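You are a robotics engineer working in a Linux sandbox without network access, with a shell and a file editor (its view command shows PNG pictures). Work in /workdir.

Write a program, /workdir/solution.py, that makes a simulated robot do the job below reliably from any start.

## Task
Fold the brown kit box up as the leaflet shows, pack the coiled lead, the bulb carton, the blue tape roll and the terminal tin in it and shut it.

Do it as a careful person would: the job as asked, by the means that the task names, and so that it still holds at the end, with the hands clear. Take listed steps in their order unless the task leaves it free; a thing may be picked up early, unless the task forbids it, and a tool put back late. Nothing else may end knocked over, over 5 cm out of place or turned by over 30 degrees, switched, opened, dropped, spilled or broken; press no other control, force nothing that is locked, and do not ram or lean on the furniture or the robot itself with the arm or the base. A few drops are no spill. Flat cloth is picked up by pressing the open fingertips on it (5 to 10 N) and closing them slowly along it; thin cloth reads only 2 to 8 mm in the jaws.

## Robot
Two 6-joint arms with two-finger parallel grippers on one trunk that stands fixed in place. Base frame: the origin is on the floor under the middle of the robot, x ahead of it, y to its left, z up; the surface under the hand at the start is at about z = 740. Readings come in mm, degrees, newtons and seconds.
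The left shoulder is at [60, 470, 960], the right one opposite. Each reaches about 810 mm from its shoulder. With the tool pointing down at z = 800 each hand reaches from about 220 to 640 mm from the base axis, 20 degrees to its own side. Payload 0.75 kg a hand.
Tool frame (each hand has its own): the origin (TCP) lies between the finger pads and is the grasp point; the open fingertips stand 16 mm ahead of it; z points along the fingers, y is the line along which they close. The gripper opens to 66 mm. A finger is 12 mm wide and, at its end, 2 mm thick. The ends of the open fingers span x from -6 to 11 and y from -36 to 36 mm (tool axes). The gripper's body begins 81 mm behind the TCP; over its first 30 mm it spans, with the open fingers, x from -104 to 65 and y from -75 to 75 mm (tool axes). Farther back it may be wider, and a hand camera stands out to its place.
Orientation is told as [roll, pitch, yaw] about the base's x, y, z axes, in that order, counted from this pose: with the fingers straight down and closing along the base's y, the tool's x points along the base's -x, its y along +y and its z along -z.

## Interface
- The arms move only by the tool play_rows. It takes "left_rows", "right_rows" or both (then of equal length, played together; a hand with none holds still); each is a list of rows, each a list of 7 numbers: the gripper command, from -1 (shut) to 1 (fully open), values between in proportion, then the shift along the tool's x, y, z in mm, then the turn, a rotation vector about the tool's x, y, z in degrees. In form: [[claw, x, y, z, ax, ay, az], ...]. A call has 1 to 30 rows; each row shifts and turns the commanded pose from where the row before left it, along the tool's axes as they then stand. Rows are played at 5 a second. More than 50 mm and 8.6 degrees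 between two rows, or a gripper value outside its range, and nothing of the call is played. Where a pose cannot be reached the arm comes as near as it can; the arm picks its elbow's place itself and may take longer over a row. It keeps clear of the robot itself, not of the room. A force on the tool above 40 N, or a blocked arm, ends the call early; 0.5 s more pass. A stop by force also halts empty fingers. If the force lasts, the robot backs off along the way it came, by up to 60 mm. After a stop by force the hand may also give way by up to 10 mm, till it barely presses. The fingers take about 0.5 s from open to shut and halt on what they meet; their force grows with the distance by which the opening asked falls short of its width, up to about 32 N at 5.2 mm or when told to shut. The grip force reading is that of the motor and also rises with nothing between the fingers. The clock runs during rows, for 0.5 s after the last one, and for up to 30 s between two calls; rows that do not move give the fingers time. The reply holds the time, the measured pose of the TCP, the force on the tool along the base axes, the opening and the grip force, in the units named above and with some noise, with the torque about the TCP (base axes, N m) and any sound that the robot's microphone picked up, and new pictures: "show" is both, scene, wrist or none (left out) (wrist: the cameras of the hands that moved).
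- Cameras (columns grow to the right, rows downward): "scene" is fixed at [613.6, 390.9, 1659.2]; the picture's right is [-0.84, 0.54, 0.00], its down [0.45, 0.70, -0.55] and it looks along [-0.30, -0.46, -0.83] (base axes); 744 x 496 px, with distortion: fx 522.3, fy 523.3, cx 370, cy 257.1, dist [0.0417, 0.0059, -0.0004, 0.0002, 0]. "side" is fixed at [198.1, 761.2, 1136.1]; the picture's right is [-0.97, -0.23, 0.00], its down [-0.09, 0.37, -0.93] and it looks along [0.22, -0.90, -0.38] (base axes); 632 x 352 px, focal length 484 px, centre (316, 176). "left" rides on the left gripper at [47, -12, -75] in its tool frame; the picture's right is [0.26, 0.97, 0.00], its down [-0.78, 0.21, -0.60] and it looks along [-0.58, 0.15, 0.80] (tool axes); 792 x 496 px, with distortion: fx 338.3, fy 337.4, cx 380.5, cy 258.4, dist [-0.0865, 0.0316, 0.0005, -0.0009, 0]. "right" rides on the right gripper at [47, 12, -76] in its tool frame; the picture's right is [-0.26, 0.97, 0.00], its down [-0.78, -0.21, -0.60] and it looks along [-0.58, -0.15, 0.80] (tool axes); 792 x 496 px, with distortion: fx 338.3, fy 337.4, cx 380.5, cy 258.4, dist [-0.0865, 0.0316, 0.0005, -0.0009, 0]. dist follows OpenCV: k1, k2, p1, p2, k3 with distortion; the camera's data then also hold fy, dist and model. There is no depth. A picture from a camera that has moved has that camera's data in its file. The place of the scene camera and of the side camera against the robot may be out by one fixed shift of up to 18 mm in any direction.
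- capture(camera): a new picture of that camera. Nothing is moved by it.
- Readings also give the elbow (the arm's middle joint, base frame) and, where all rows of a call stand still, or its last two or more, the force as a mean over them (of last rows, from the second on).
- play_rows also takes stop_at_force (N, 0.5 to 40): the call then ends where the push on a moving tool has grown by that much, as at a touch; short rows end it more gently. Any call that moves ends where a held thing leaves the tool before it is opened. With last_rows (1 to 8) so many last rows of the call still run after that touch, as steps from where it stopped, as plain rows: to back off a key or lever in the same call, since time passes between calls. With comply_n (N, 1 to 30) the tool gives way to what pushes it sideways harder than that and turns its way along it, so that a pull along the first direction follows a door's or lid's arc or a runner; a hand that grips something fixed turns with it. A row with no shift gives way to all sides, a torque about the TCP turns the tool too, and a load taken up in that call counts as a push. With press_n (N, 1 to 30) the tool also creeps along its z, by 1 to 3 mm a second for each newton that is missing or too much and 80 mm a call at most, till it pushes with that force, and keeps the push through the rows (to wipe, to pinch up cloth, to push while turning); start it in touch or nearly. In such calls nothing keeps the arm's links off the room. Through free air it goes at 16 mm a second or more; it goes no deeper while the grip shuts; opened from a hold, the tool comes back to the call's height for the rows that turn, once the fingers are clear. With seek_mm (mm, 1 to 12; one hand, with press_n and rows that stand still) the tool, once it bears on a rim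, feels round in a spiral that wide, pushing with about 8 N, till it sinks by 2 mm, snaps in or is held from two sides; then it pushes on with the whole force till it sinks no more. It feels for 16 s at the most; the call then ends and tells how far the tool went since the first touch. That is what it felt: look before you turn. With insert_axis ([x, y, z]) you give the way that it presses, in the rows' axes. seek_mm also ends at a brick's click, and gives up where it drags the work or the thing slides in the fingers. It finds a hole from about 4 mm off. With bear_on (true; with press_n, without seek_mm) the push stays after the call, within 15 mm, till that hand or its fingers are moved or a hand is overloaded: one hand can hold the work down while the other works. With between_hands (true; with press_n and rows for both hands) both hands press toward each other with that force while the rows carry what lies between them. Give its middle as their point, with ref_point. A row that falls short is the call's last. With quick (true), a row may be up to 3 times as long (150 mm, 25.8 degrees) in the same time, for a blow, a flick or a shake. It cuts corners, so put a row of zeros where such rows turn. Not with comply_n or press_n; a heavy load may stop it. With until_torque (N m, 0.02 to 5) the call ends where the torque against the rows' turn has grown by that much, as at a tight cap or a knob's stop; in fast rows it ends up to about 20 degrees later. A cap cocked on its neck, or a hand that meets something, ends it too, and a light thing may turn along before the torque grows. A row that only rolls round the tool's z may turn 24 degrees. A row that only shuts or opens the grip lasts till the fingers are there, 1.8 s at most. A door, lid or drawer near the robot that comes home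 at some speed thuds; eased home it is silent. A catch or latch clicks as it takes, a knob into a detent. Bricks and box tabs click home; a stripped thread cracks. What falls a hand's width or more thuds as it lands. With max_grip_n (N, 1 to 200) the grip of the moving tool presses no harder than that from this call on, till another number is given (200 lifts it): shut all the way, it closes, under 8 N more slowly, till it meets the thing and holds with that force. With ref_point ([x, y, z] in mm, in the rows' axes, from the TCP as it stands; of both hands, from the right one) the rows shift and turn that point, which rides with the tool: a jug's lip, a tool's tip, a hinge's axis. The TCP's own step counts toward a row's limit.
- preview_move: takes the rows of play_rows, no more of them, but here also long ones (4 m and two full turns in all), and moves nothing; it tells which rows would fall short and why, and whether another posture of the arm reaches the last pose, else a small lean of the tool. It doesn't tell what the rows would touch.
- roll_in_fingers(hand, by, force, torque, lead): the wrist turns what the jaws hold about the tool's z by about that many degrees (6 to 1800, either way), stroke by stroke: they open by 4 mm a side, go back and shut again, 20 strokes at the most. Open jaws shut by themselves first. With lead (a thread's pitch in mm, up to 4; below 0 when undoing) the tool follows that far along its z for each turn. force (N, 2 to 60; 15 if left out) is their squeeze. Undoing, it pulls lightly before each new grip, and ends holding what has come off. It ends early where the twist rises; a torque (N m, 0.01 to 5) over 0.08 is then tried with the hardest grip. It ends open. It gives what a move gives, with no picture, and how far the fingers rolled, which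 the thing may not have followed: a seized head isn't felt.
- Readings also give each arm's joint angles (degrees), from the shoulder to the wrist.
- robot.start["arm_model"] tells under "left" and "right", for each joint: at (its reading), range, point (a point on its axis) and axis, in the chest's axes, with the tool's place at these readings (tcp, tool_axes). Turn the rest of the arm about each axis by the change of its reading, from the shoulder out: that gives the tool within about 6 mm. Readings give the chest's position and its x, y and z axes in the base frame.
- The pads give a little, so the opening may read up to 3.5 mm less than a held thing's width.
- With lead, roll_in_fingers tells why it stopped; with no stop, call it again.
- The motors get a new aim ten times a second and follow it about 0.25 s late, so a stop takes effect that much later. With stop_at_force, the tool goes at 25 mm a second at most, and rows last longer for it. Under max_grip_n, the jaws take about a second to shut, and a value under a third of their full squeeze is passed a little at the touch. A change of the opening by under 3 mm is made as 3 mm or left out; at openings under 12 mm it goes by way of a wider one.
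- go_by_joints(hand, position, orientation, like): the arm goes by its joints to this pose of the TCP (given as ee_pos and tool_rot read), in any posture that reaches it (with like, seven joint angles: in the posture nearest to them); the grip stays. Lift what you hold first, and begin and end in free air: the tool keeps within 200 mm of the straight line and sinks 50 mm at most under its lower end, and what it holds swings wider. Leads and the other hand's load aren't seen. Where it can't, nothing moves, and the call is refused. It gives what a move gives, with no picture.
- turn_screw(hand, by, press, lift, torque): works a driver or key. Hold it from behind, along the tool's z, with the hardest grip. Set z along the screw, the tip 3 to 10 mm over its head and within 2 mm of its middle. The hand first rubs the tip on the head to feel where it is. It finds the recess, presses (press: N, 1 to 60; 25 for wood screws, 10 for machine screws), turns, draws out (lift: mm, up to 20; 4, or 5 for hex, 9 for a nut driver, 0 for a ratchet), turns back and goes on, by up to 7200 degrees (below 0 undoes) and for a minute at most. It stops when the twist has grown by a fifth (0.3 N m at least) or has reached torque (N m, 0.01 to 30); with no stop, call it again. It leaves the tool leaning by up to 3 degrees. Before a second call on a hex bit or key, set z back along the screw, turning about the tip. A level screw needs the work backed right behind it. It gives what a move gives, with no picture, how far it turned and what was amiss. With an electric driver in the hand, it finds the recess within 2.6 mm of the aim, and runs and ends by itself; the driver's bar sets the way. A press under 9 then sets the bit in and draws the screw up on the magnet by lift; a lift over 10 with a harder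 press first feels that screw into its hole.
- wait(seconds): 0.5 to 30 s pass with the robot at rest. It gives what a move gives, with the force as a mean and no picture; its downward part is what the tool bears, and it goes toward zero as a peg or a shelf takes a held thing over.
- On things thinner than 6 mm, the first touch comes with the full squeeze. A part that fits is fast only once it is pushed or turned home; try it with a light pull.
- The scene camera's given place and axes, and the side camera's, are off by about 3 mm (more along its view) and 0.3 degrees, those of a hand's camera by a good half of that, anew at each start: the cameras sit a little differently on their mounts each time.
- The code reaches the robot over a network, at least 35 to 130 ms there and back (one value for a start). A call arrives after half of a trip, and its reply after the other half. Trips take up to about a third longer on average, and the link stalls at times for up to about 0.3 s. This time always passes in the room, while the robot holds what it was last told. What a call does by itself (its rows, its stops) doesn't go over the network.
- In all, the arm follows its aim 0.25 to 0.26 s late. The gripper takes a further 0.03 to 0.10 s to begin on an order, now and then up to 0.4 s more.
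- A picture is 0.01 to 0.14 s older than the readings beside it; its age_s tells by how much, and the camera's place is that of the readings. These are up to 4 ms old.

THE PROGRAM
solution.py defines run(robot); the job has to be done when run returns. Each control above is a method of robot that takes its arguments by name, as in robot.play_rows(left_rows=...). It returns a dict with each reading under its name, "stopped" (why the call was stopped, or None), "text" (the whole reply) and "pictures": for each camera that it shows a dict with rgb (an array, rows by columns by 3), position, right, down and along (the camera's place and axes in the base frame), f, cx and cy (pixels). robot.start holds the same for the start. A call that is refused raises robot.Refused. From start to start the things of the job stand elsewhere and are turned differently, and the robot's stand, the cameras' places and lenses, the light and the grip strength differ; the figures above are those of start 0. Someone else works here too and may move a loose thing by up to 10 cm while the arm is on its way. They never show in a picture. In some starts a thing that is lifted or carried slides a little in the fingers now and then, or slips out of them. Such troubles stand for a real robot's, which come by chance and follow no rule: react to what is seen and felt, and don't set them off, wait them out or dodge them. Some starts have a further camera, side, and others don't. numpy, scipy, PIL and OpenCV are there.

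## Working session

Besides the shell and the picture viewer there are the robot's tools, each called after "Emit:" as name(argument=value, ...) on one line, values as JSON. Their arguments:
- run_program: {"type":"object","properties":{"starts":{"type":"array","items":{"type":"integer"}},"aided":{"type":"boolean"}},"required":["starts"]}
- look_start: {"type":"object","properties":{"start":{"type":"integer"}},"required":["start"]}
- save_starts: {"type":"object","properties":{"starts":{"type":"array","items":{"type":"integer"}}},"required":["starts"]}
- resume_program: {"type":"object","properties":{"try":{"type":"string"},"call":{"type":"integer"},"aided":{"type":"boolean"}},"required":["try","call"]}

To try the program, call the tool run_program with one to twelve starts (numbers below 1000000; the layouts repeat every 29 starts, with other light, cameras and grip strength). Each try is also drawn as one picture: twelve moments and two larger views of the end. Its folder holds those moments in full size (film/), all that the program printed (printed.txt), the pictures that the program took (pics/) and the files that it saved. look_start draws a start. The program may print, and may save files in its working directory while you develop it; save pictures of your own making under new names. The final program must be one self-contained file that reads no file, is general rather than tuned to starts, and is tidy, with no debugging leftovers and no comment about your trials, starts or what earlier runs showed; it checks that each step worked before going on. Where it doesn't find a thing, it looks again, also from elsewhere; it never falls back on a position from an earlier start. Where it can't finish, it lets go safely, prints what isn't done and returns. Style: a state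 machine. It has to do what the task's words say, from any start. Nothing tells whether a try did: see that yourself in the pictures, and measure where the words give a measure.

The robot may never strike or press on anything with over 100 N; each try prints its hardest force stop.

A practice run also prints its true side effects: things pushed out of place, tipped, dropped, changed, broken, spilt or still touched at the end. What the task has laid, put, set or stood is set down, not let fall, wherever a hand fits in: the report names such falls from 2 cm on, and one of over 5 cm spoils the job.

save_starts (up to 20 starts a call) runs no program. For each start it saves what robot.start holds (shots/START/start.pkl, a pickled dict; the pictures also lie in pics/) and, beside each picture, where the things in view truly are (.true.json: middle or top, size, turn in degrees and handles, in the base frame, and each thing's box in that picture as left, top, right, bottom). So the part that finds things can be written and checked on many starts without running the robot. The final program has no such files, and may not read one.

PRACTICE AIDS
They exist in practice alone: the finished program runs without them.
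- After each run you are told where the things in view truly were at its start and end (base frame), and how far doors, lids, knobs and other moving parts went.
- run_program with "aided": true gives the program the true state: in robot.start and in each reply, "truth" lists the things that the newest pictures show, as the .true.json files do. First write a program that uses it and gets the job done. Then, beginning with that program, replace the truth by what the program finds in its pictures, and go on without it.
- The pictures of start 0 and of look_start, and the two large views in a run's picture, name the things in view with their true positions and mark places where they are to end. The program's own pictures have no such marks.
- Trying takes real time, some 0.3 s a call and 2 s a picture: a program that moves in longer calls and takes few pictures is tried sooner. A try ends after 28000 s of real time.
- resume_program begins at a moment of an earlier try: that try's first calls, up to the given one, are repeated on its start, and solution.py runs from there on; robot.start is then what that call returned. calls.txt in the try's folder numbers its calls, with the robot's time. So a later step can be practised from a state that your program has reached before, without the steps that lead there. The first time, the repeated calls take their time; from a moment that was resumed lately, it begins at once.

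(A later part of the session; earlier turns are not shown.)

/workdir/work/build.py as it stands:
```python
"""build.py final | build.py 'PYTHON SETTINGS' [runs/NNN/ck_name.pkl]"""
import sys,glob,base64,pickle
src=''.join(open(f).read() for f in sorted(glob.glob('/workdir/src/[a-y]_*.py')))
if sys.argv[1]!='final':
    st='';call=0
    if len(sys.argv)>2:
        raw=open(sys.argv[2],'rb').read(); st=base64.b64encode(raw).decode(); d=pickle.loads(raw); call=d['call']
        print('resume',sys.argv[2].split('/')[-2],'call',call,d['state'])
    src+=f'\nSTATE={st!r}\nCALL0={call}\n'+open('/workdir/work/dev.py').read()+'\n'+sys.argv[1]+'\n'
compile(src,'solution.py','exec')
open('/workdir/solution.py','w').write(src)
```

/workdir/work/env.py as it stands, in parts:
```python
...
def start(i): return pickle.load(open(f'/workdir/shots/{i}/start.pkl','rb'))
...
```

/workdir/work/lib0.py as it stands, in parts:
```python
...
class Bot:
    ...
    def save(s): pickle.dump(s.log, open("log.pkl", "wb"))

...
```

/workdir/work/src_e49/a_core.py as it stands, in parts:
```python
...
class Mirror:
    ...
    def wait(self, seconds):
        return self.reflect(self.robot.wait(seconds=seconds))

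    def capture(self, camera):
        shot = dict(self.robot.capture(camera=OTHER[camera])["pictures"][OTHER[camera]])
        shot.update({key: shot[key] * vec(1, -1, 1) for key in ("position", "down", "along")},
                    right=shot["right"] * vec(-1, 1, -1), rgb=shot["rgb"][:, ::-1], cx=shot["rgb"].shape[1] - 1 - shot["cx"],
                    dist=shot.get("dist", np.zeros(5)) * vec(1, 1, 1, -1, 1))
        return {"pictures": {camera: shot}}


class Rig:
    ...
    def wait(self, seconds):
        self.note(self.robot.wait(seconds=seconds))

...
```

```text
truly, at the start (base frame, mm): brown kit box middle [457.0, -152.0, 741.0], turned 161.0 degrees; coiled lead middle [378.0, 222.0, 750.0], turned 139.0 degrees; brown kit box inside top [456.0, -154.0, 742.0], turned 161.0 degrees; bulb carton middle [564.0, 108.0, 754.0], turned 42.0 degrees; blue tape roll middle [567.0, 266.0, 749.0], turned 17.0 degrees; terminal tin middle [412.0, -578.0, 750.0], turned 66.0 degrees; brown kit box back wall middle [421.0, -258.0, 741.0], turned to -0.0 degrees (shut 90.0, open 0.0); brown kit box lid middle [386.0, -360.0, 741.0], turned to 0.0 degrees (shut 90.0, open 0.0); brown kit box right back ear middle [314.0, -221.0, 741.0], turned to 0.0 degrees (shut 90.0, open 0.0); brown kit box left back ear middle [527.0, -294.0, 741.0], turned to 0.0 degrees (shut 90.0, open 0.0); brown kit box right lid wing middle [287.0, -330.0, 741.0], turned to 0.0 degrees (shut 90.0, open 0.0); brown kit box left lid wing middle [482.0, -397.0, 741.0], turned to 0.0 degrees (shut 90.0, open 0.0); brown kit box right front ear middle [387.0, -10.0, 741.0], turned to -0.0 degrees (shut 90.0, open 0.0); brown kit box right side middle [350.0, -116.0, 741.0], turned to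 -0.0 degrees (shut 90.0, open 0.0); brown kit box left side middle [563.0, -189.0, 741.0], turned to -0.0 degrees (shut 90.0, open 0.0); brown kit box lid flap middle [352.0, -457.0, 741.0], turned to 0.0 degrees (shut 90.0, open 0.0)
truly, at the end (base frame, mm): brown kit box middle [382.0, 1.0, 741.0], turned 180.0 degrees; coiled lead middle [413.0, 31.0, 753.0], turned 90.0 degrees; brown kit box inside top [382.0, -1.0, 742.0], turned 180.0 degrees; bulb carton middle [342.0, 27.0, 756.0], turned -90.0 degrees; blue tape roll middle [415.0, -36.0, 752.0], turned 131.0 degrees; terminal tin middle [349.0, -30.0, 753.0], turned -8.0 degrees; brown kit box wall top middle [382.0, 84.0, 794.0], turned to 90.8 degrees (shut 90.0, open 0.0); brown kit box lid flap middle [382.0, 77.0, 772.0], turned to 86.2 degrees (shut 90.0, open 0.0); brown kit box front wall middle [382.0, 87.0, 768.0], turned to 89.5 degrees (shut 90.0, open 0.0); brown kit box right front ear middle [325.0, 84.0, 768.0], turned to 89.6 degrees (shut 90.0, open 0.0); brown kit box inner wall middle [382.0, 81.0, 768.0], turned to 89.7 degrees (shut 90.0, open 0.0); brown kit box left front ear middle [439.0, 84.0, 767.0], turned to 89.6 degrees (shut 90.0, open 0.0); brown kit box lid middle [382.0, -5.0, 794.0], turned to 92.3 degrees (shut 90.0, open 0.0); brown kit box back wall middle [382.0, -86.0, 768.0], turned to 87.7 degrees (shut 90.0, open 0.0); brown kit box right lid wing middle [299.0, -2.0, 773.0], turned to 89.2 degrees (shut 90.0, open 0.0); brown kit box right side middle [295.0, 1.0, 768.0], turned to 89.3 degrees (shut 90.0, open 0.0)
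truly, parts that move: brown kit box back wall turns from 90 (shut) to 0 (open) degrees: -0 at the start, -0.6 to 90.5 on the way, 87.7 at the end; brown kit box lid turns from 90 (shut) to 0 (open) degrees: 0 at the start, -0.8 to 92.3 on the way, 92.3 at the end; brown kit box right back ear turns from 90 (shut) to 0 (open) degrees: 0 at the start, -27.7 to 142.7 on the way, 89.5 at the end; brown kit box left back ear turns from 90 (shut) to 0 (open) degrees: 0 at the start, -70.9 to 149.2 on the way, 89.5 at the end; brown kit box right lid wing turns from 90 (shut) to 0 (open) degrees: 0 at the start, 0 to 150 on the way, 89.2 at the end; brown kit box left lid wing turns from 90 (shut) to 0 (open) degrees: 0 at the start, 0 to 158.8 on the way, 94.4 at the end; brown kit box right front ear turns from 90 (shut) to 0 (open) degrees: -0 at the start, -27.7 to 136.9 on the way, 89.6 at the end; brown kit box right side turns from 90 (shut) to 0 (open) degrees: -0 at the start, -5.5 to 147.3 on the way, 89.3 at the end

start 178: the program ran to its end; ended at 1341 s after 662 calls; force stops 0; side effects: none; picture: runs/086_start178/film.png
truly, at the start (base frame, mm): brown kit box middle [439.0, -18.0, 741.0], turned -154.0 degrees; coiled lead middle [308.0, 256.0, 750.0], turned -167.0 degrees; brown kit box inside top [440.0, -20.0, 742.0], turned -154.0 degrees; bulb carton middle [441.0, 376.0, 754.0], turned 66.0 degrees; blue tape roll middle [447.0, 253.0, 749.0], turned -61.0 degrees; terminal tin middle [448.0, -512.0, 750.0], turned 6.0 degrees; brown kit box right side middle [338.0, -67.0, 741.0], turned to -0.0 degrees (shut 90.0, open 0.0); brown kit box right back ear middle [386.0, -167.0, 741.0], turned to 0.0 degrees (shut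 90.0, open 0.0); brown kit box right front ear middle [290.0, 34.0, 741.0], turned to -0.0 degrees (shut 90.0, open 0.0); brown kit box back wall middle [488.0, -119.0, 741.0], turned to -0.0 degrees (shut 90.0, open 0.0); brown kit box right lid wing middle [443.0, -264.0, 741.0], turned to 0.0 degrees (shut 90.0, open 0.0); brown kit box front wall middle [391.0, 83.0, 741.0], turned to -0.0 degrees (shut 90.0, open 0.0); brown kit box left front ear middle [492.0, 131.0, 741.0], turned to -0.0 degrees (shut 90.0, open 0.0); brown kit box inner wall middle [366.0, 135.0, 741.0], turned to -0.0 degrees (shut 90.0, open 0.0); brown kit box wall top middle [378.0, 109.0, 741.0], turned to -0.0 degrees (shut 90.0, open 0.0); brown kit box lid middle [534.0, -216.0, 741.0], turned to 0.0 degrees (shut 90.0, open 0.0)
truly, at the end (base frame, mm): brown kit box middle [379.0, -2.0, 741.0], turned -180.0 degrees; coiled lead middle [409.0, 25.0, 753.0], turned 143.0 degrees; brown kit box inside top [379.0, -3.0, 742.0], turned -180.0 degrees; bulb carton middle [340.0, 27.0, 756.0], turned -90.0 degrees; blue tape roll middle [410.0, -35.0, 752.0], turned 55.0 degrees; terminal tin middle [348.0, -36.0, 753.0], turned -79.0 degrees; brown kit box wall top middle [379.0, 81.0, 794.0], turned to 83.7 degrees (shut 90.0, open 0.0); brown kit box front wall middle [379.0, 84.0, 768.0], turned to 89.5 degrees (shut 90.0, open 0.0); brown kit box right front ear middle [322.0, 81.0, 768.0], turned to 89.6 degrees (shut 90.0, open 0.0); brown kit box lid flap middle [379.0, 74.0, 770.0], turned to 87.7 degrees (shut 90.0, open 0.0); brown kit box inner wall middle [379.0, 78.0, 769.0], turned to 95.5 degrees (shut 90.0, open 0.0); brown kit box left front ear middle [436.0,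 81.0, 767.0], turned to 89.6 degrees (shut 90.0, open 0.0); brown kit box back wall middle [379.0, -88.0, 768.0], turned to 88.3 degrees (shut 90.0, open 0.0); brown kit box lid middle [379.0, -8.0, 793.0], turned to 92.2 degrees (shut 90.0, open 0.0); brown kit box right back ear middle [321.0, -85.0, 768.0], turned to 89.5 degrees (shut 90.0, open 0.0); brown kit box left back ear middle [437.0, -85.0, 767.0], turned to 89.5 degrees (shut 90.0, open 0.0)
truly, parts that move: brown kit box right side turns from 90 (shut) to 0 (open) degrees: -0 at the start, -8.7 to 147.1 on the way, 89.3 at the end; brown kit box right back ear turns from 90 (shut) to 0 (open) degrees: 0 at the start, -27.5 to 143.3 on the way, 89.5 at the end; brown kit box right front ear turns from 90 (shut) to 0 (open) degrees: -0 at the start, -27.6 to 139.8 on the way, 89.6 at the end; brown kit box back wall turns from 90 (shut) to 0 (open) degrees: -0 at the start, -0.2 to 89.3 on the way, 88.3 at the end; brown kit box right lid wing turns from 90 (shut) to 0 (open) degrees: 0 at the start, 0 to 156.4 on the way, 92 at the end; brown kit box front wall turns from 90 (shut) to 0 (open) degrees: -0 at the start, -2.6 to 90.5 on the way, 89.5 at the end; brown kit box left front ear turns from 90 (shut) to 0 (open) degrees: -0 at the start, -73.3 to 141.2 on the way, 89.6 at the end; brown kit box inner wall turns from 90 (shut) to 0 (open) degrees: -0 at the start, -3.5 to 107.1 on the way, 95.5 at the end
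make room: the blue tape roll has been moved

start 179: the program ran to its end; ended at 1280 s after 588 calls; force stops 0; side effects: none; picture: runs/086_start179/film.png
truly, at the start (base frame, mm): brown kit box middle [413.0, 9.0, 741.0], turned 179.0 degrees; coiled lead middle [277.0, 240.0, 750.0], turned 178.0 degrees; brown kit box inside top [413.0, 8.0, 742.0], turned 179.0 degrees; bulb carton middle [526.0, 295.0, 754.0], turned -119.0 degrees; blue tape roll middle [603.0, 184.0, 749.0], turned 116.0 degrees; terminal tin middle [328.0, -432.0, 750.0], turned 172.0 degrees; brown kit box right back ear middle [299.0, -100.0, 741.0], turned to 0.0 degrees (shut 90.0, open 0.0); brown kit box back wall middle [411.0, -103.0, 741.0], turned to -0.0 degrees (shut 90.0, open 0.0); brown kit box right side middle [300.0, 11.0, 741.0], turned to -0.0 degrees (shut 90.0, open 0.0); brown kit box inner wall middle [416.0, 179.0, 741.0], turned to -0.0 degrees (shut 90.0, open 0.0); brown kit box right lid wing middle [307.0, -212.0, 741.0], turned to 0.0 degrees (shut 90.0, open 0.0); brown kit box wall top middle [415.0, 150.0, 741.0], turned to -0.0 degrees (shut 90.0, open 0.0); brown kit box lid middle [409.0, -210.0, 741.0], turned to 0.0 degrees (shut 90.0, open 0.0); brown kit box front wall middle [415.0, 121.0, 741.0], turned to -0.0 degrees (shut 90.0, open 0.0); brown kit box right front ear middle [302.0, 123.0, 741.0], turned to -0.0 degrees (shut 90.0, open 0.0); brown kit box left back ear middle [524.0, -104.0, 741.0], turned to 0.0 degrees (shut 90.0, open 0.0)
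truly, at the end (base frame, mm): brown kit box middle [386.0, 3.0, 741.0], turned -180.0 degrees; coiled lead middle [417.0, 34.0, 753.0], turned 135.0 degrees; brown kit box inside top [386.0, 1.0, 742.0], turned -180.0 degrees; bulb carton middle [348.0, 34.0, 756.0], turned 90.0 degrees; blue tape roll middle [417.0, -31.0, 752.0], turned -129.0 degrees; terminal tin middle [355.0, -35.0, 753.0], turned 74.0 degrees; brown kit box wall top middle [385.0, 86.0, 794.0], turned to 85.7 degrees (shut 90.0, open 0.0); brown kit box lid flap middle [385.0, 79.0, 773.0], turned to 87.7 degrees (shut 90.0, open 0.0); brown kit box front wall middle [385.0, 89.0, 768.0], turned to 89.5 degrees (shut 90.0, open 0.0); brown kit box right front ear middle [328.0, 85.0, 767.0], turned to 89.6 degrees (shut 90.0, open 0.0); brown kit box inner wall middle [385.0, 82.0, 768.0], turned to 93.5 degrees (shut 90.0, open 0.0); brown kit box left front ear middle [442.0, 86.0, 767.0], turned to 89.6 degrees (shut 90.0, open 0.0); brown kit box back wall middle [386.0, -84.0, 768.0], turned to 87.6 degrees (shut 90.0, open 0.0); brown kit box lid middle [386.0, -4.0, 794.0], turned to 92.0 degrees (shut 90.0, open 0.0); brown kit box right back ear middle [328.0, -80.0, 767.0], turned to 89.5 degrees (shut 90.0, open 0.0); brown kit box right lid wing middle [303.0, 0.0, 774.0], turned to 88.7 degrees (shut 90.0, open 0.0)
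truly, parts that move: brown kit box right back ear turns from 90 (shut) to 0 (open) degrees: 0 at the start, -47.7 to 142.6 on the way, 89.5 at the end; brown kit box back wall turns from 90 (shut) to 0 (open) degrees: -0 at the start, -0.5 to 87.6 on the way, 87.6 at the end; brown kit box right side turns from 90 (shut) to 0 (open) degrees: -0 at the start, -11.3 to 152.8 on the way, 89.8 at the end; brown kit box inner wall turns from 90 (shut) to 0 (open) degrees: -0 at the start, -4 to 108.6 on the way, 93.5 at the end; brown kit box right lid wing turns from 90 (shut) to 0 (open) degrees: 0 at the start, 0 to 149.8 on the way, 88.7 at the end; brown kit box wall top turns from 90 (shut) to 0 (open) degrees: -0 at the start, -0.1 to 99.8 on the way, 85.7 at the end; brown kit box lid turns from 90 (shut) to 0 (open) degrees: 0 at the start, -1.1 to 92 on the way, 92 at the end; brown kit box front wall turns from 90 (shut) to 0 (open) degrees: -0 at the start, -0.1 to 90.5 on the way, 89.5 at the end

start 180: the program ran to its end; ended at 1270 s after 596 calls; force stops 0; side effects: none; picture: runs/086_start180/film.png
truly, at the start (base frame, mm): brown kit box middle [389.0, -33.0, 741.0], turned 168.0 degrees; coiled lead middle [360.0, 330.0, 750.0], turned -69.0 degrees; brown kit box inside top [389.0, -34.0, 742.0], turned 168.0 degrees; bulb carton middle [621.0, 232.0, 754.0], turned -60.0 degrees; blue tape roll middle [591.0, 149.0, 749.0], turned -4.0 degrees; terminal tin middle [387.0, -462.0, 750.0], turned 150.0 degrees; brown kit box right back ear middle [256.0, -118.0, 741.0], turned to 0.0 degrees (shut 90.0, open 0.0); brown kit box right front ear middle [303.0, 101.0, 741.0], turned to -0.0 degrees (shut 90.0,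 open 0.0); brown kit box right side middle [279.0, -9.0, 741.0], turned to -0.0 degrees (shut 90.0, open 0.0); brown kit box back wall middle [365.0, -142.0, 741.0], turned to -0.0 degrees (shut 90.0, open 0.0); brown kit box inner wall middle [426.0, 133.0, 741.0], turned to -0.0 degrees (shut 90.0, open 0.0); brown kit box wall top middle [419.0, 105.0, 741.0], turned to -0.0 degrees (shut 90.0, open 0.0); brown kit box front wall middle [413.0, 76.0, 741.0], turned to -0.0 degrees (shut 90.0, open 0.0); brown kit box right lid wing middle [241.0, -229.0, 741.0], turned to 0.0 degrees (shut 90.0, open 0.0); brown kit box lid middle [342.0, -247.0, 741.0], turned to 0.0 degrees (shut 90.0, open 0.0); brown kit box left back ear middle [475.0, -166.0, 741.0], turned to 0.0 degrees (shut 90.0, open 0.0)
truly, at the end (base frame, mm): brown kit box middle [385.0, 2.0, 741.0], turned -178.0 degrees; coiled lead middle [414.0, 32.0, 753.0], turned -126.0 degrees; bulb carton middle [342.0, 34.0, 756.0], turned -89.0 degrees; blue tape roll middle [416.0, -30.0, 752.0], turned 117.0 degrees; terminal tin middle [356.0, -37.0, 753.0], turned 61.0 degrees; brown kit box wall top middle [382.0, 85.0, 794.0], turned to 88.0 degrees (shut 90.0, open 0.0); brown kit box lid flap middle [383.0, 79.0, 772.0], turned to 87.3 degrees (shut 90.0, open 0.0); brown kit box front wall middle [382.0, 88.0, 768.0], turned to 89.5 degrees (shut 90.0, open 0.0); brown kit box inner wall middle [382.0, 83.0, 768.0], turned to 92.4 degrees (shut 90.0, open 0.0); brown kit box left front ear middle [439.0, 87.0, 767.0], turned to 89.6 degrees (shut 90.0, open 0.0); brown kit box lid middle [385.0, -3.0, 794.0], turned to 91.4 degrees (shut 90.0, open 0.0); brown kit box back wall middle [387.0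, -84.0, 768.0], turned to 88.6 degrees (shut 90.0, open 0.0); brown kit box right lid wing middle [302.0, -2.0, 773.0], turned to 89.4 degrees (shut 90.0, open 0.0); brown kit box right side middle [298.0, 0.0, 768.0], turned to 89.2 degrees (shut 90.0, open 0.0); brown kit box left lid wing middle [466.0, 3.0, 773.0], turned to 91.3 degrees (shut 90.0, open 0.0); brown kit box left side middle [471.0, 5.0, 768.0], turned to 90.1 degrees (shut 90.0, open 0.0)
truly, parts that move: brown kit box right back ear turns from 90 (shut) to 0 (open) degrees: 0 at the start, -38.4 to 139.2 on the way, 89.5 at the end; brown kit box right front ear turns from 90 (shut) to 0 (open) degrees: -0 at the start, -38.5 to 140.7 on the way, 89.6 at the end; brown kit box right side turns from 90 (shut) to 0 (open) degrees: -0 at the start, -13.7 to 150.5 on the way, 89.2 at the end; brown kit box back wall turns from 90 (shut) to 0 (open) degrees: -0 at the start, -0.8 to 90 on the way, 88.6 at the end; brown kit box inner wall turns from 90 (shut) to 0 (open) degrees: -0 at the start, -3.7 to 108.6 on the way, 92.4 at the end; brown kit box wall top turns from 90 (shut) to 0 (open) degrees: -0 at the start, -0.1 to 99.9 on the way, 88 at the end; brown kit box front wall turns from 90 (shut) to 0 (open) degrees: -0 at the start, -0.7 to 90.6 on the way, 89.5 at the end; brown kit box right lid wing turns from 90 (shut) to 0 (open) degrees: 0 at the start, 0 to 150.7 on the way, 89.4 at the end
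```

View /workdir/runs/086_start188/film.png

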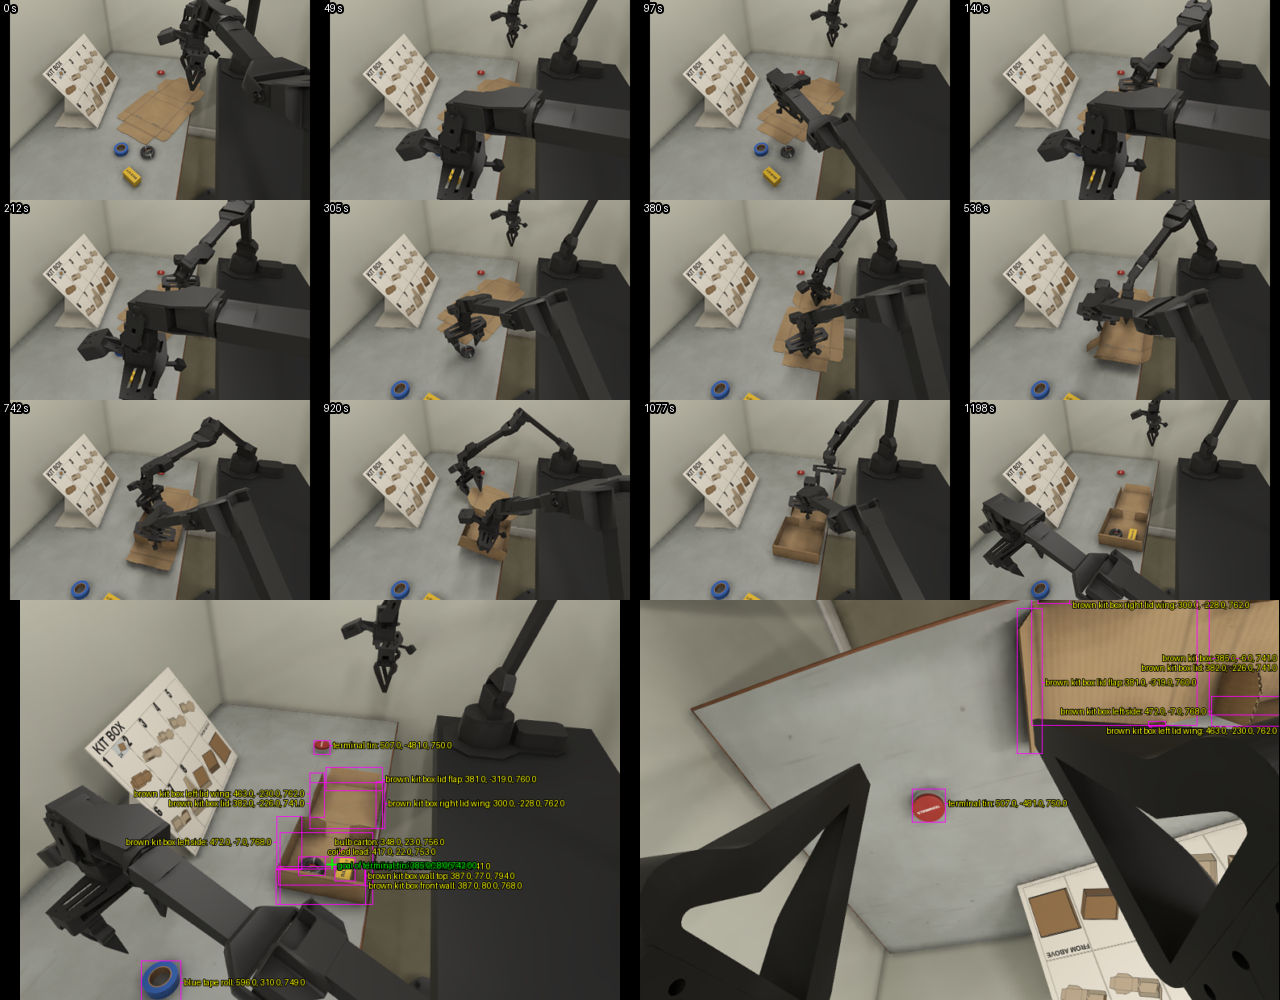

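```bash
cd /workdir; tail -48 runs/086_start188/calls.txt | tr '\n' ';'; echo; ls runs/086_start188/pics | grep png | tr '\n' ' '; cat src/c_vision.py
```

```text
519 1134.8 s play_rows;520 1135.5 s play_rows;521 1136.3 s play_rows;522 1138.0 s play_rows;523 1139.2 s play_rows;524 1141.0 s play_rows;525 1142.9 s play_rows;526 1144.1 s play_rows;527 1144.1 s capture;528 1145.3 s play_rows;529 1149.5 s play_rows;530 1150.2 s play_rows;531 1151.0 s play_rows;532 1151.7 s play_rows;533 1152.5 s play_rows;534 1153.2 s play_rows;535 1154.1 s play_rows;536 1154.1 s capture;537 1155.3 s play_rows;538 1157.0 s play_rows;539 1160.8 s play_rows;540 1165.4 s play_rows;541 1166.1 s play_rows;542 1166.9 s play_rows;543 1167.6 s play_rows;544 1168.5 s play_rows;545 1170.2 s play_rows;546 1171.1 s play_rows;547 1171.8 s play_rows;548 1173.0 s play_rows;549 1174.3 s play_rows;550 1176.3 s play_rows;551 1177.7 s play_rows;552 1177.7 s capture;553 1178.9 s play_rows;554 1183.7 s play_rows;555 1184.9 s play_rows;556 1186.0 s play_rows;557 1187.7 s play_rows;558 1188.6 s play_rows;559 1189.9 s play_rows;560 1191.1 s play_rows;561 1192.2 s play_rows;562 1193.4 s play_rows;563 1194.5 s play_rows;564 1195.7 s play_rows;565 1196.8 s play_rows;566 1198.0 s play_rows;
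000_left.png 000_right.png 000_scene.png 000_side.png 002_left.png 005_right.png 009_left.png 012_left.png 014_left.png 017_left.png 020_left.png 025_right.png 027_right.png 030_right.png 032_right.png 035_right.png 044_left.png 047_left.png 049_left.png 052_left.png 055_left.png 059_right.png 062_right.png 064_right.png 067_right.png 069_right.png 077_left.png 079_left.png 082_left.png 084_left.png 087_left.png 091_right.png 093_right.png 095_right.png 098_right.png 100_right.png 103_right.png 105_right.png 107_left.png 109_left.png 114_left.png 128_left.png 131_left.png 153_left.png 157_left.png 164_left.png 179_left.png 181_left.png 183_right.png 185_left.png 187_right.png 207_left.png 209_right.png 222_left.png 224_right.png 231_left.png 244_right.png 258_right.png 261_right.png 275_right.png 278_right.png 282_left.png 284_right.png 312_left.png 314_right.png 366_left.png 368_right.png 399_left.png 401_right.png 441_left.png 444_right.png 459_right.png 462_right.png 477_right.png 480_right.png 495_right.png 498_right.png 509_right.png 513_left.png 515_right.png 542_left.png 544_right.png 555_right.png 559_left.png 561_right.png 565_left.png 581_left.png 590_left.png 606_left.png 

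# ---------------------------------------------------------------- pictures

CAMERA_PLACE = {"left": vec(43.2, -12.3, -90.8), "right": vec(43.2, 12.3, -90.8)}


def grid(xs, ys, z):
    x, y = np.meshgrid(xs, ys, indexing="ij")
    return np.stack([x, y, np.full(x.shape, float(z))], -1)


def contrast(colour, a, b):
    return (colour[..., a] - colour[..., b]) / (colour[..., a] + colour[..., b] + 0.02)


def hue(c):
    """0 for yellow, 1 for red; highlights and shadows leave it as it is."""
    return (c[..., 0] - c[..., 1]) / np.maximum(c[..., 0] - c[..., 2], 0.01)


def is_card(c):
    return (contrast(c, 0, 2) > 0.17) & (abs(hue(c) - 0.5) < 0.15) & (c[..., 0] > 0.15)


def is_table(c):
    return (c.min(-1) > 0.55) & (np.ptp(c, axis=-1) < 0.13 * c.max(-1))


class View:
    """One picture of a hand's camera. Its colours are scaled so that the table top is (1, 1, 1)."""

    def __init__(self, shot, arm):
        self.hand = arm.hand
        self.focal, self.centre = vec(shot["f"], shot.get("fy", shot["f"])), vec(shot["cx"], shot["cy"])
        self.dist = np.array(shot.get("dist", [0.0] * 5), float)
        u, _, v = np.linalg.svd(np.column_stack([shot["right"], shot["down"], shot["along"]]))
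        self.on_hand = pose(CAMERA_PLACE[arm.hand], arm.reading[:3, :3].T @ u @ v)
        self.q = inverse(arm.hand, pose(shot["position"], u @ v) @ inv(self.on_hand))[0]
        self.pose = self.camera(arm.base, arm.offset, arm.mount)
        self.image = cv2.GaussianBlur(np.asarray(shot["rgb"], np.float32), (0, 0), 0.8)
        seen = self.colours(self.project(grid(range(260, 640, 10), range(-600, 600, 10), TABLE_Z))).reshape(-1, 3)
        grey = seen[(np.ptp(seen, axis=1) < 0.2 * seen.max(1)) & (seen[:, 1] > 0.6 * arm.white[1])]
        white = np.median(grey[grey[:, 1] >= 0.65 * np.percentile(grey[:, 1], 95)], 0) if len(grey) > 100 else arm.white
        arm.white = arm.white if arm.white.any() else white
        self.image /= np.maximum(white, 1)

    def camera(self, base, offset, mount):
        return base @ forward(self.hand, self.q + offset) @ self.on_hand @ mount

    def project(self, points, camera=None):
        camera = self.pose if camera is None else camera
        X = (np.asarray(points, float) - camera[:3, 3]) @ camera[:3, :3]
        depth = np.maximum(X[..., 2], 1e-3)
        x, y = np.clip(X[..., 0] / depth, -3, 3), np.clip(X[..., 1] / depth, -3, 3)
        k1, k2, p1, p2 = self.dist[:4]
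        r = np.minimum(x * x + y * y, 2.5)
        k = 1 + k1 * r + k2 * r * r
        return np.stack([x * k + 2 * p1 * x * y + p2 * (r + 2 * x * x),
                         y * k + p1 * (r + 2 * y * y) + 2 * p2 * x * y], -1) * self.focal + self.centre

    def on_plane(self, uv, z):
        K = np.array([[self.focal[0], 0, self.centre[0]], [0, self.focal[1], self.centre[1]], [0, 0, 1]])
        ray = self.pose[:3, :3] @ [*cv2.undistortPoints(np.array([[uv]], float), K, self.dist)[0, 0], 1]
        return self.pose[:3, 3] + ray * (z - self.pose[2, 3]) / min(ray[2], -1e-3)

    def colours(self, uv):
        return np.stack([sample(self.image[..., k], uv) for k in range(3)], -1)

    def card_map(self):
        """1 on card, -1 beside it, 0 where a hand or a thing may hide it."""
        bare = (self.image.min(-1) > 0.5) & (abs(contrast(self.image, 0, 2) - 0.03) < 0.11)
        return is_card(self.image) - cv2.morphologyEx(bare.astype(np.float32), cv2.MORPH_OPEN, np.ones((13, 13)))


def sample(image, uv):
    return map_coordinates(image, [uv[..., 1], uv[..., 0]], order=1)


def normals(along):
    return along[:, ::-1] * [1, -1] / (norm(along, axis=1)[:, None] + 1e-9)


def nudge(x):
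    return pose(x[:3], turn(x[3:6]))


# ---------------------------------------------------------------- seeing the box

def panel_samples():
    """Points round and on the panels, as (panel's number, x, y, z); those round them also with their direction."""
    rim, along, faces = [], [], []
    for k, (_, _, _, outline) in enumerate(PANELS.values()):
        corners = np.array(outline, float)
        for a, b in zip(corners, np.roll(corners, -1, 0)):
            for p in np.linspace(a, b, 2 + int(norm(b - a) / 6))[:-1]:
                rim.append([k, *p, 0])
                along.append([0, *unit(b - a), 0] if min(norm(p - a), norm(p - b)) > 2 else [0] * 4)
        faces += [[k, *p] for p in grid(np.arange(-133, 140, 19), np.arange(-188, 345, 19), 0).reshape(-1, 3)
                  if cv2.pointPolygonTest(corners.astype(np.float32), tuple(p[:2]), False) > 0]
    return np.array(rim), np.array(along), np.array(faces)


RIM, RIM_ALONG, FACES = panel_samples()


def placed(samples, angles):
    """Where such points are in the box's frame at these crease angles."""
    T = np.array([folded(name, angles) for name in PANELS])[samples[:, 0].astype(int)]
    return np.einsum("nij,nj->ni", T[:, :3, :3], samples[:, 1:]) + T[:, :3, 3]


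def silhouette(view, camera, angles):
    """The picture that the box covers, for a camera pose in the box's frame."""
    mask = np.zeros(view.image.shape[:2], np.uint8)
    for z in (0, CARD):
        uv = np.round(view.project(placed(RIM + [0, 0, 0, z], angles), camera) * 8).astype(np.int32)
        for k in range(len(PANELS)):
            cv2.fillPoly(mask, [uv[RIM[:, 0] == k]], 1, shift=3)
    return mask.astype(np.float32)


def find_rim(view, camera, angles, reach):
    """Points of the box's expected outline, where each is really seen, and the outward direction there."""
    mask, rim, along = silhouette(view, camera, angles), RIM[RIM_ALONG.any(1)], RIM_ALONG[RIM_ALONG.any(1)]
    uv, top, ahead = (view.project(placed(rim + d, angles), camera) for d in (0, [0, 0, 0, CARD], along))
    across = normals(ahead - uv)
    across *= np.where(sample(mask, uv + 4 * across) > sample(mask, uv - 4 * across), -1, 1)[:, None]
    outer = ((top - uv) * across).sum(1) > 0
    rim[outer, 3], uv[outer] = CARD, top[outer]
    keep = (sample(mask, uv + 2 * across) + sample(mask, uv + 6 * across) < 0.3) & (sample(mask, uv - 4 * across) > 0.9)
    rim, uv, across = rim[keep], uv[keep], across[keep]
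    steps = np.arange(-reach - 3, reach + 3.01, 0.5)
    colour = view.colours(uv[:, None] + across[:, None] * steps[:, None])
    brown, tint = colour[..., 0] - colour[..., 2], contrast(colour, 0, 2)
    fall = (brown[:, :-4] - brown[:, 4:])[:, 4:-4]
    fall[~is_card(colour[:, :-12]) | (colour[:, 12:].max(-1) < 0.4) | (tint[:, :-12] - tint[:, 12:] < 0.1)] = 0
    k, i = np.clip(fall.argmax(1), 1, fall.shape[1] - 2), np.arange(len(uv))
    a, b, c = fall[i, k - 1], fall[i, k], fall[i, k + 1]
    found = (b > 0.04) & (b >= a) & (b >= c) & (a > 0) & (c > 0)
    offset = steps[k + 6] + 0.25 * (a - c) / (a - 2 * b + c - 1e-9)
    return rim[found], (uv + across * offset[:, None])[found], across[found]


def rim_misses(view, camera, angles, rim, uv, across):
    return ((view.project(placed(rim, angles), camera) - uv) * across).sum(1)


def search_box(views, box, angles, shift, twist):
    """The pose within this shift and twist at which the most of the box falls on card."""
    points, best = placed(FACES, angles), (-np.inf, box)
    shifts = grid(*[np.arange(-shift, shift + 1, 13)] * 2, 0).reshape(-1, 1, 3)
    maps = [cv2.blur(v.card_map(), (9, 9)) for v in views]
    for yaw in np.arange(-twist, twist + 1, 6):
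        turned = box @ pose([0, 0, 0], rz(yaw))
        score = sum(sample(m, v.project(apply(turned, points) + shifts)).sum(1) for v, m in zip(views, maps))
        if score.max() > best[0]:
            best = score.max(), shifted(turned, *shifts[score.argmax(), 0])
    return best[1]


# How the creases that belong together may stand on the way from open to shut.
STANCES = {
    "lid": [{"back": back, "lid": lid, "flap": flap} for back in range(0, 89, 8) for lid in range(0, back + 1, 8)
            for flap in (45, 90) if 2 * lid >= back - 16]
    + [{"back": 88, "lid": lid, "flap": 90} for lid in (72, 80, 86, 92)],
    "front": [{"front": front, "top": top, "inner": inner} for front in range(0, 61, 10)
              for top, inner in ((15, 0), (40, 0), (40, 30), (55, 55))]
    + [{"front": 90, "top": 86, "inner": 93}]}


def stances(name):
    return STANCES.get(name) or [{name: a} for a in range(0, 116, 5)]


def search_angles(views, box, angles, name):
    """The crease angles at which the box's silhouette covers the card best, trying all that this panel may have."""
    maps = [v.card_map() for v in views]

    def score(option):
        covered = sum((silhouette(v, inv(box) @ v.pose, {**angles, **option}) * m).sum() for v, m in zip(views, maps))
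        return covered - abs(option[name] - angles.get(name, 0))
    return {**angles, **max(stances(name), key=score)}


def track_box(views, box, angles, reaches=(24, 12, 6, 4)):
    """Fits the box's pose and its bent creases to its outline; also tells how many points of that agree."""
    bent = [name for name in angles if angles[name]]

    def unpack(x):
        return box @ pose([x[0], x[1], 0], rz(x[2])), {**angles, **{name: angles[name] + d for name, d in zip(bent, x[3:])}}

    def misses(x):
        T, A = unpack(x)
        return np.concatenate([rim_misses(v, inv(T) @ v.pose, A, *rim) for v, rim in zip(views, rims)]) / 3

    x = np.zeros(3 + len(bent))
    for reach in reaches:
        T, A = unpack(x)
        rims = [find_rim(v, inv(T) @ v.pose, A, reach) for v in views]
        x, r = robust_fit(misses, x, [20, 20, 5] + [4] * len(bent), max(0.4, reach / 15), 4)
    return *unpack(x), int((abs(r) < 0.7).sum())


def disagreement(views, box, angles):
    """The share of the box's silhouette that shows no card, plus the share of its card that lies outside it."""
    bare, stray, area = 1, 0, 1
    for view in views:
        seen, mask = view.card_map(), silhouette(view, inv(box) @ view.pose, angles)
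        patches = cv2.connectedComponents(cv2.morphologyEx((seen > 0).astype(np.uint8), cv2.MORPH_OPEN, np.ones((9, 9))))[1]
        own = np.isin(patches, patches[(mask > 0) & (patches > 0)])
        bare += (mask * (seen < 0)).sum()
        stray += (own & (cv2.dilate(mask, np.ones((17, 17))) == 0)).sum()
        area += (mask * (seen != 0)).sum()
    return (bare + stray) / area


def find_box(views, box, angles, unsure, searches):
    """The box's pose and crease angles after these searches round a guess, and before them how badly they fit."""
    for shift, twist in searches + [(0, 0)]:
        box = search_box(views, box, angles, shift, twist)
        for name in unsure:
            angles = search_angles(views, box, angles, name)
        box, angles, agreeing = track_box(views, box, angles)
    return disagreement(views, box, angles) + (agreeing <= 75), box, angles


# ---------------------------------------------------------------- calibrating the arms on the flat blank

# The silhouette of an open finger: for each edge its ends and its outward direction.
FINGER_EDGES = np.array([((-4.6, 32.5, -2), (-18.3, 36.2, -40), (-1, 0, 0)),
                         ((-3.7, 32.5, -0.8), (3.7, 32.5, -0.8), (0, -1, 1)),
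                         ((5.7, 35.4, -3), (12.6, 47.7, -35), (1, 0, 0))])


def mount_from_fingers(view):
    """The shift of a hand's camera on its mount, from where it sees its open fingers."""
    edges = np.concatenate([FINGER_EDGES, FINGER_EDGES * [1, -1, 1]])
    points, along, outward = np.array([(a + s * (b - a), unit(b - a), out)
                                       for a, b, out in edges for s in np.linspace(0, 1, 8)]).transpose(1, 0, 2)
    x = np.zeros(3)
    for reach in (25, 12, 5):
        uv, ahead, beside = (view.project(points + d, view.on_hand @ pose(x)) for d in (0, along, outward))
        across = normals(ahead - uv)
        across *= np.sign((across * (beside - uv)).sum(1))[:, None]
        steps = np.arange(-reach, reach + 0.01, 0.5)
        light = view.colours(uv[:, None] + across[:, None] * steps[:, None]).max(-1)
        rise = (light[:, 4:] - light[:, :-4]) * (light[:, :-4] < 0.45)
        seen, found = uv + across * steps[rise.argmax(1) + 2][:, None], rise.max(1) > 0.1
        x, _ = robust_fit(lambda x: ((view.project(points, view.on_hand @ pose(x)) - seen) * across).sum(1)[found],
                          x, [3] * 3, reach / 5)
    return x


def lock_on(view, box):
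    """The points of the flat blank's outline that a picture shows, and its pose there, which may be tilted."""
    camera, x = inv(box) @ view.pose, np.zeros(6)
    for reach in (40, 24, 14, 8, 4):
        rim = find_rim(view, camera @ nudge(x), {}, reach)
        x, r = robust_fit(lambda x: rim_misses(view, camera @ nudge(x), {}, *rim), x, [20] * 3 + [4] * 3, max(0.6, reach / 6))
    return [part[abs(r) < 1.5] for part in rim], view.pose @ inv(camera @ nudge(x))


def levelled(box, view):
    """The pose on the table of a blank that seems tilted because the camera is."""
    R = rz(yaw_of(box))
    return pose([*(view.pose[:3, 3] - R @ (inv(box) @ view.pose)[:3, 3])[:2], TABLE_Z], R)


def calibrate(views, box):
    """Fits the errors of each arm's stand, joints and camera, and the blank's pose; also counts the pictures that agree."""
    rims = [lock_on(v, search_box([v], box, {}, 104, 6))[0] for v in views]
    shifts = {h: np.median([mount_from_fingers(v) for v in views if v.hand == h], 0) for h in HANDS}

    def unpack(x):
        errors = {h: (pose(shoulder(h)) @ nudge(part) @ pose(-shoulder(h)), part[6:12], pose(shifts[h]) @ nudge(part[12:]))
                  for h, part in zip(HANDS, x[3:].reshape(2, 18))}
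        return errors, box @ pose([x[0], x[1], 0], rz(x[2]))

    def cameras(x):
        errors, blank = unpack(x)
        return [inv(blank) @ v.camera(*errors[v.hand]) for v in views]

    def misses(x):
        return [rim_misses(v, camera, {}, *rim) / 3 for v, camera, rim in zip(views, cameras(x), rims)]

    x, spread = np.zeros(39), [40, 40, 5] + ([3, 3, 3, 0.3, 0.3, 0.01] + [1.5] * 6 + [0.4] * 3 + [0.2] * 3) * 2
    for reach in (12, 5, 4):
        x, _ = robust_fit(lambda x: np.concatenate(misses(x)), x, spread, 0.5)
        rims = [find_rim(v, camera, {}, reach) for v, camera in zip(views, cameras(x))]
    agree = [v.hand for v, r in zip(views, misses(x)) if (abs(r) < 0.4).sum() > max(30, 0.7 * len(r))]
    return *unpack(x), min(agree.count(h) for h in HANDS)


# ---------------------------------------------------------------- seeing the table and the things on it

def find_table_edge(views):
    """A frame on the table's near edge, its y along that edge, or None."""
    xs, ys, seen = np.arange(190, 400, 0.5), np.arange(-450, 451, 10), []
    for view in views:
        colour = view.colours(view.project(grid(xs, ys, TABLE_Z)))
        beyond = np.lib.stride_tricks.sliding_window_view(is_table(colour), 40, 0).all(-1)[6:]
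        rise = (colour[4:, :, 2] - colour[:-4, :, 2])[:len(beyond)] * beyond
        seen += [(xs[k + 2], y) for k, y, step in zip(rise.argmax(0), ys, rise.max(0)) if step > 0.1]
    if len(seen) < 30:
        return None
    x, y = np.array(seen).T
    lines = grid(xs, np.arange(-0.1, 0.1, 0.002), 0).reshape(-1, 3)
    at, slope, _ = lines[(abs(lines[:, :1] + lines[:, 1:2] * y - x) < 1.5).sum(1).argmax()]
    near = abs(at + slope * y - x) < 2.5
    if near.sum() < 30 or np.ptp(y[near]) < 250:
        return None
    slope, at = np.polyfit(y[near], x[near], 1)
    return pose([at, 0, TABLE_Z], rz(-atand(slope, 1)))


Kind = namedtuple("Kind", "length width band slot shows")  # band: the heights between which it shows its colour
ITEMS = {
    "coiled lead": Kind(54, 54, (5, 17), (-31, -29), lambda c: (c.max(-1) < 0.42) & (contrast(c, 0, 2) < 0.15)),
    "bulb carton": Kind(60, 30, (0, 28), (38, -29), lambda c: (hue(c) < 0.33) & (c[..., 0] - c[..., 2] > 0.33)),
    "blue tape roll": Kind(54, 54, (0, 19), (-31, 36), lambda c: contrast(c, 2, 0) > 0.2),
    "terminal tin": Kind(48, 48, (15, 21), (33, 36), lambda c: (hue(c) > 0.75) & (c[..., 0] - c[..., 1] > 0.25))}
COMPASS = np.array([(cosd(a), sind(a)) for a in range(0, 360, 10)])


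def item_corners(kind):
    ring = COMPASS if kind.length == kind.width else np.array([(1, 1), (1, -1), (-1, 1), (-1, -1)])
    return np.array([(x * kind.length / 2, y * kind.width / 2, z) for x, y in ring for z in kind.band])


def find_item(view, kind):
    """The poses at which this picture shows such a thing, each with how badly its outline fits, in mm."""
    mask, corners, found = kind.shows(view.image).astype(np.uint8), item_corners(kind), []
    closed = [cv2.morphologyEx(mask, cv2.MORPH_CLOSE, np.ones((gap, gap))) for gap in (7, 19)]  # highlights leave gaps
    patches = [cv2.morphologyEx(image, cv2.MORPH_OPEN, np.ones((3, 3))) for image in closed]
    for contour in [c for image in patches for c in cv2.findContours(image, cv2.RETR_EXTERNAL, cv2.CHAIN_APPROX_NONE)[0]]:
        hull = cv2.convexHull(contour)[:, 0]
        if len(contour) < 40 or hull.min() < 2 or (hull.max(0) > np.array(mask.shape[::-1]) - 3).any():
            continue
        extent = (hull @ COMPASS.T).max(0) + 0.5
        middle = view.on_plane((hull.min(0) + hull.max(0)) / 2, TABLE_Z + np.mean(kind.band))
        scale = norm(middle - view.pose[:3, 3]) / view.focal[0]
        if not 0.6 < (extent[:18] + extent[18:]).max() * scale / kind.length < 2.2 or middle[0] > 780:
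            continue

        def at(x):
            return pose([middle[0] + x[0], middle[1] + x[1], TABLE_Z], rz(x[2]))

        def misses(x):
            return ((view.project(apply(at(x), corners)) @ COMPASS.T).max(0) - extent) * scale

        yaw = min(range(-90, 90, 15), key=lambda a: norm(misses([0, 0, a])))
        x, r = robust_fit(misses, [0, 0, yaw], [30, 30, 300], 2.0)
        found.append((float(np.sqrt(np.mean(r ** 2))), at(x)))
    return found


def best_sighting(views, kind, near=None):
    """The pose of a thing from the picture in which it fits best, or None."""
    seen = [(misfit + norm(T[:3, 3] - v.pose[:3, 3]) / 200, T) for v in views for misfit, T in find_item(v, kind)
            if misfit < 3.5 and (near is None or norm((T - near)[:2, 3]) < 140)]
    return min(seen, key=lambda s: s[0])[1] if seen else None


def bare_spots(views):
    """Places on the table with nothing on it for a hand's width round them."""
    points = grid(np.arange(200, 700, 5), np.arange(-640, 641, 5), TABLE_Z)
    bare = np.any([is_table(v.colours(v.project(points))) for v in views], 0).astype(np.uint8)
    bare = np.pad(cv2.morphologyEx(bare, cv2.MORPH_CLOSE, np.ones((2, 2))), 1)
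    room = 5 * cv2.distanceTransform(bare, cv2.DIST_L2, 5)[1:-1, 1:-1]
    return points[::2, ::2][room[::2, ::2] > 55]
```

```bash
cd /workdir; cp solution.py work/final_e49.py; cat runs/086_start188/pics/000_scene.json; echo; cat runs/086_start188/pics/606_left.json; cat > solution.py <<'E'
def run(robot):
    print(robot.start["text"][:1500])
    for cam in ("scene", "side", "right", "left"):
        try:
            robot.capture(camera=cam)
        except Exception as e:
            print(cam, e)
    print(robot.wait(seconds=1)["text"][:600])
E
```

```text
{"position": [268.2, 592.2, 1379.0], "right": [-0.9749, -0.2226, 0.0], "down": [-0.137, 0.5998, -0.7883], "along": [0.1755, -0.7685, -0.6153], "f": 503.8, "cx": 370.0, "cy": 257.1, "fy": 504.8, "dist": [0.0417, 0.0059, -0.0004, 0.0002, 0], "model": "radial", "age_s": 0.096}
{"position": [336.5, 67.6, 907.2], "right": [0.9719, 0.2231, -0.0753], "down": [0.2137, -0.7009, 0.6806], "along": [0.099, -0.6775, -0.7288], "f": 338.3, "cx": 380.5, "cy": 258.4, "fy": 337.4, "dist": [-0.0865, 0.0316, 0.0005, -0.0009, 0], "model": "radial", "age_s": 0.102}
```

Emit:
resume_program(try="086_start188", call=554)

```text
start 188: the program ran to its end; ended at 1186 s after 5 calls; force stops 1, the hardest at 40 N; side effects: none; picture: runs/087_start188/film.png
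truly, at the start (base frame, mm): brown kit box middle [448.0, -132.0, 741.0], turned 159.0 degrees; coiled lead middle [426.0, 118.0, 750.0], turned 132.0 degrees; brown kit box inside top [448.0, -133.0, 742.0], turned 159.0 degrees; bulb carton middle [449.0, 233.0, 754.0], turned -30.0 degrees; blue tape roll middle [529.0, 129.0, 749.0], turned -43.0 degrees; terminal tin middle [507.0, -481.0, 750.0], turned -83.0 degrees; brown kit box right side middle [343.0, -91.0, 741.0], turned to -0.0 degrees (shut 90.0, open 0.0); brown kit box right back ear middle [303.0, -195.0, 741.0], turned to 0.0 degrees (shut 90.0, open 0.0); brown kit box back wall middle [408.0, -236.0, 741.0], turned to -0.0 degrees (shut 90.0, open 0.0); brown kit box right front ear middle [384.0, 13.0, 741.0], turned to -0.0 degrees (shut 90.0, open 0.0); brown kit box right lid wing middle [272.0, -303.0, 741.0], turned to 0.0 degrees (shut 90.0, open 0.0); brown kit box front wall middle [489.0, -27.0, 741.0], turned to -0.0 degrees (shut 90.0, open 0.0); brown kit box lid middle [369.0, -336.0, 741.0], turned to -0.0 degrees (shut 90.0, open 0.0); brown kit box wall top middle [499.0, 0.0, 741.0], turned to -0.0 degrees (shut 90.0, open 0.0); brown kit box left side middle [553.0, -173.0, 741.0], turned to -0.0 degrees (shut 90.0, open 0.0); brown kit box left back ear middle [513.0, -276.0, 741.0], turned to 0.0 degrees (shut 90.0, open 0.0)
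truly, at the end (base frame, mm): brown kit box middle [385.0, -6.0, 741.0], turned 179.0 degrees; coiled lead middle [417.0, 22.0, 753.0], turned 87.0 degrees; brown kit box inside top [385.0, -8.0, 742.0], turned 179.0 degrees; bulb carton middle [348.0, 23.0, 756.0], turned -91.0 degrees; blue tape roll middle [596.0, 310.0, 749.0], turned -23.0 degrees; terminal tin middle [507.0, -481.0, 750.0], turned -83.0 degrees; brown kit box lid flap middle [381.0, -319.0, 760.0], turned to 56.8 degrees (shut 90.0, open 0.0); brown kit box right lid wing middle [300.0, -228.0, 762.0], turned to 90.6 degrees (shut 90.0, open 0.0); brown kit box wall top middle [387.0, 77.0, 794.0], turned to 84.4 degrees (shut 90.0, open 0.0); brown kit box front wall middle [387.0, 80.0, 768.0], turned to 89.5 degrees (shut 90.0, open 0.0); brown kit box lid middle [382.0, -226.0, 741.0], turned to -0.0 degrees (shut 90.0, open 0.0); brown kit box inner wall middle [387.0, 74.0, 768.0], turned to 94.7 degrees (shut 90.0, open 0.0); brown kit box left lid wing middle [463.0, -230.0, 762.0], turned to 92.3 degrees (shut 90.0, open 0.0); brown kit box left side middle [472.0, -7.0, 768.0], turned to 90.3 degrees (shut 90.0, open 0.0); folded blue t-shirt middle [523.0, 638.0, 769.0], turned -89.0 degrees; folded blue t-shirt middle [530.0, 641.0, 749.0], turned -91.0 degrees
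truly, parts that move: brown kit box right side turns from 90 (shut) to 0 (open) degrees: -0 at the start, -9.2 to 151.8 on the way, 90 at the end; brown kit box right back ear turns from 90 (shut) to 0 (open) degrees: 0 at the start, -43.6 to 143.9 on the way, 85.4 at the end; brown kit box back wall turns from 90 (shut) to 0 (open) degrees: -0 at the start, -0.9 to 4.4 on the way, 0 at the end; brown kit box right front ear turns from 90 (shut) to 0 (open) degrees: -0 at the start, -43.6 to 137.2 on the way, 89.6 at the end; brown kit box right lid wing turns from 90 (shut) to 0 (open) degrees: 0 at the start, 0 to 152.2 on the way, 90.6 at the end; brown kit box front wall turns from 90 (shut) to 0 (open) degrees: -0 at the start, -0.1 to 90.7 on the way, 89.5 at the end; brown kit box lid turns from 90 (shut) to 0 (open) degrees: -0 at the start, -1.7 to 2.4 on the way, -0 at the end; brown kit box wall top turns from 90 (shut) to 0 (open) degrees: -0 at the start, -0.4 to 99.9 on the way, 84.4 at the end
time_s: 1183.7
left_ee_pos: [608.3, 302.9, 820.2]
left_tool_rot: [-8.1, 5.6, -20.0]
left_contact_force: [-6.1, 1.4, -0.7]
left_moment: [-0.05, 0.14, 0.03]
left_gripper_width: 66.0
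left_finger_force: 0.1
left_joint angles: [14.3, 63.8, 0.0, 30.5, 7.5, 92.2, -5.5]
left_elbow: [346.1, 396.9, 1038.9]
right_ee_pos: [331.9, -405.3, 1000.3]
right_tool_rot: [1.4, 0.0, -1.0]
right_contact_force: [-0.4, -0.1, 0.4]
right_moment: [-0.01, 0.11, -0.01]
right_gripper_width: 66.0
right_finger_force: 0.2
right_joint angles: [12.4, -13.9, 0.0, 116.5, 1.4, 77.2, 13.1]
right_elbow: [46.1, -473.1, 1266.1]
left joints allow a turn about the tool's z of: [170.0, -180.0]
chest position: [0.0, -0.0, 959.8]
chest axes: [[1.0, 0.0, 0.0], [0.0, 1.0, 0.0], [0.0, 0.0, 1.0]]
stops so far: 1, the hardest at 40 N
stopped in row 19 (left hand): the force on the tool passed its limit at 40 N (the readings are from after the stop); the commanded pose is now the measured one
time_s: 1185.5
left_ee_pos: [608.6, 302.8, 820.7]
left_tool_rot: [-8.1, 5.5, -20.0]
left_contact_force: [-4.3, 1.4, -0.9]
left_mean force: [-4.22, 1.31, -1.05]
left_moment: [-0.02, 0.2, -0.04]
left_gripper_width: 66.0
left_finger_force: 0.0
left_joint angles: [14.3, 63.7, 0.0, 30.4, 7.5, 92.2, -5.5]
left_elbow: [346.1, 396.9, 1038.9]
right_ee_pos: [331.9, -405.3, 1000.3]
right_tool_rot: [1.4, 0.0, -1.0]
right_contact_force: [0.4, -0.3, 0.9]
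right_mean force: [0.66, -0.09, 0.37]
right_moment: [-0.03, 0.06, 0.01]
right_gripper_width: 66.0
right_finger_force: 0.0
right_joint angles: [12.4, -13.9,
```

```bash
cd /workdir; python3 work/build.py final; ls runs | tail -2; python3 - <<'E'
from PIL import Image
import glob
d=sorted(glob.glob('/workdir/runs/087*'))[-1]
fs=sorted(glob.glob(d+'/pics/*.png'))[-4:]
print(fs)
im=Image.new('RGB',(1584,992))
for i,f in enumerate(fs): im.paste(Image.open(f),(i%2*792,i//2*496))
im.save('/workdir/work/a.png')
E
```

```text
086_start231
087_start188
['/workdir/runs/087_start188/pics/610_scene.png', '/workdir/runs/087_start188/pics/611_side.png', '/workdir/runs/087_start188/pics/612_right.png', '/workdir/runs/087_start188/pics/613_left.png']
```

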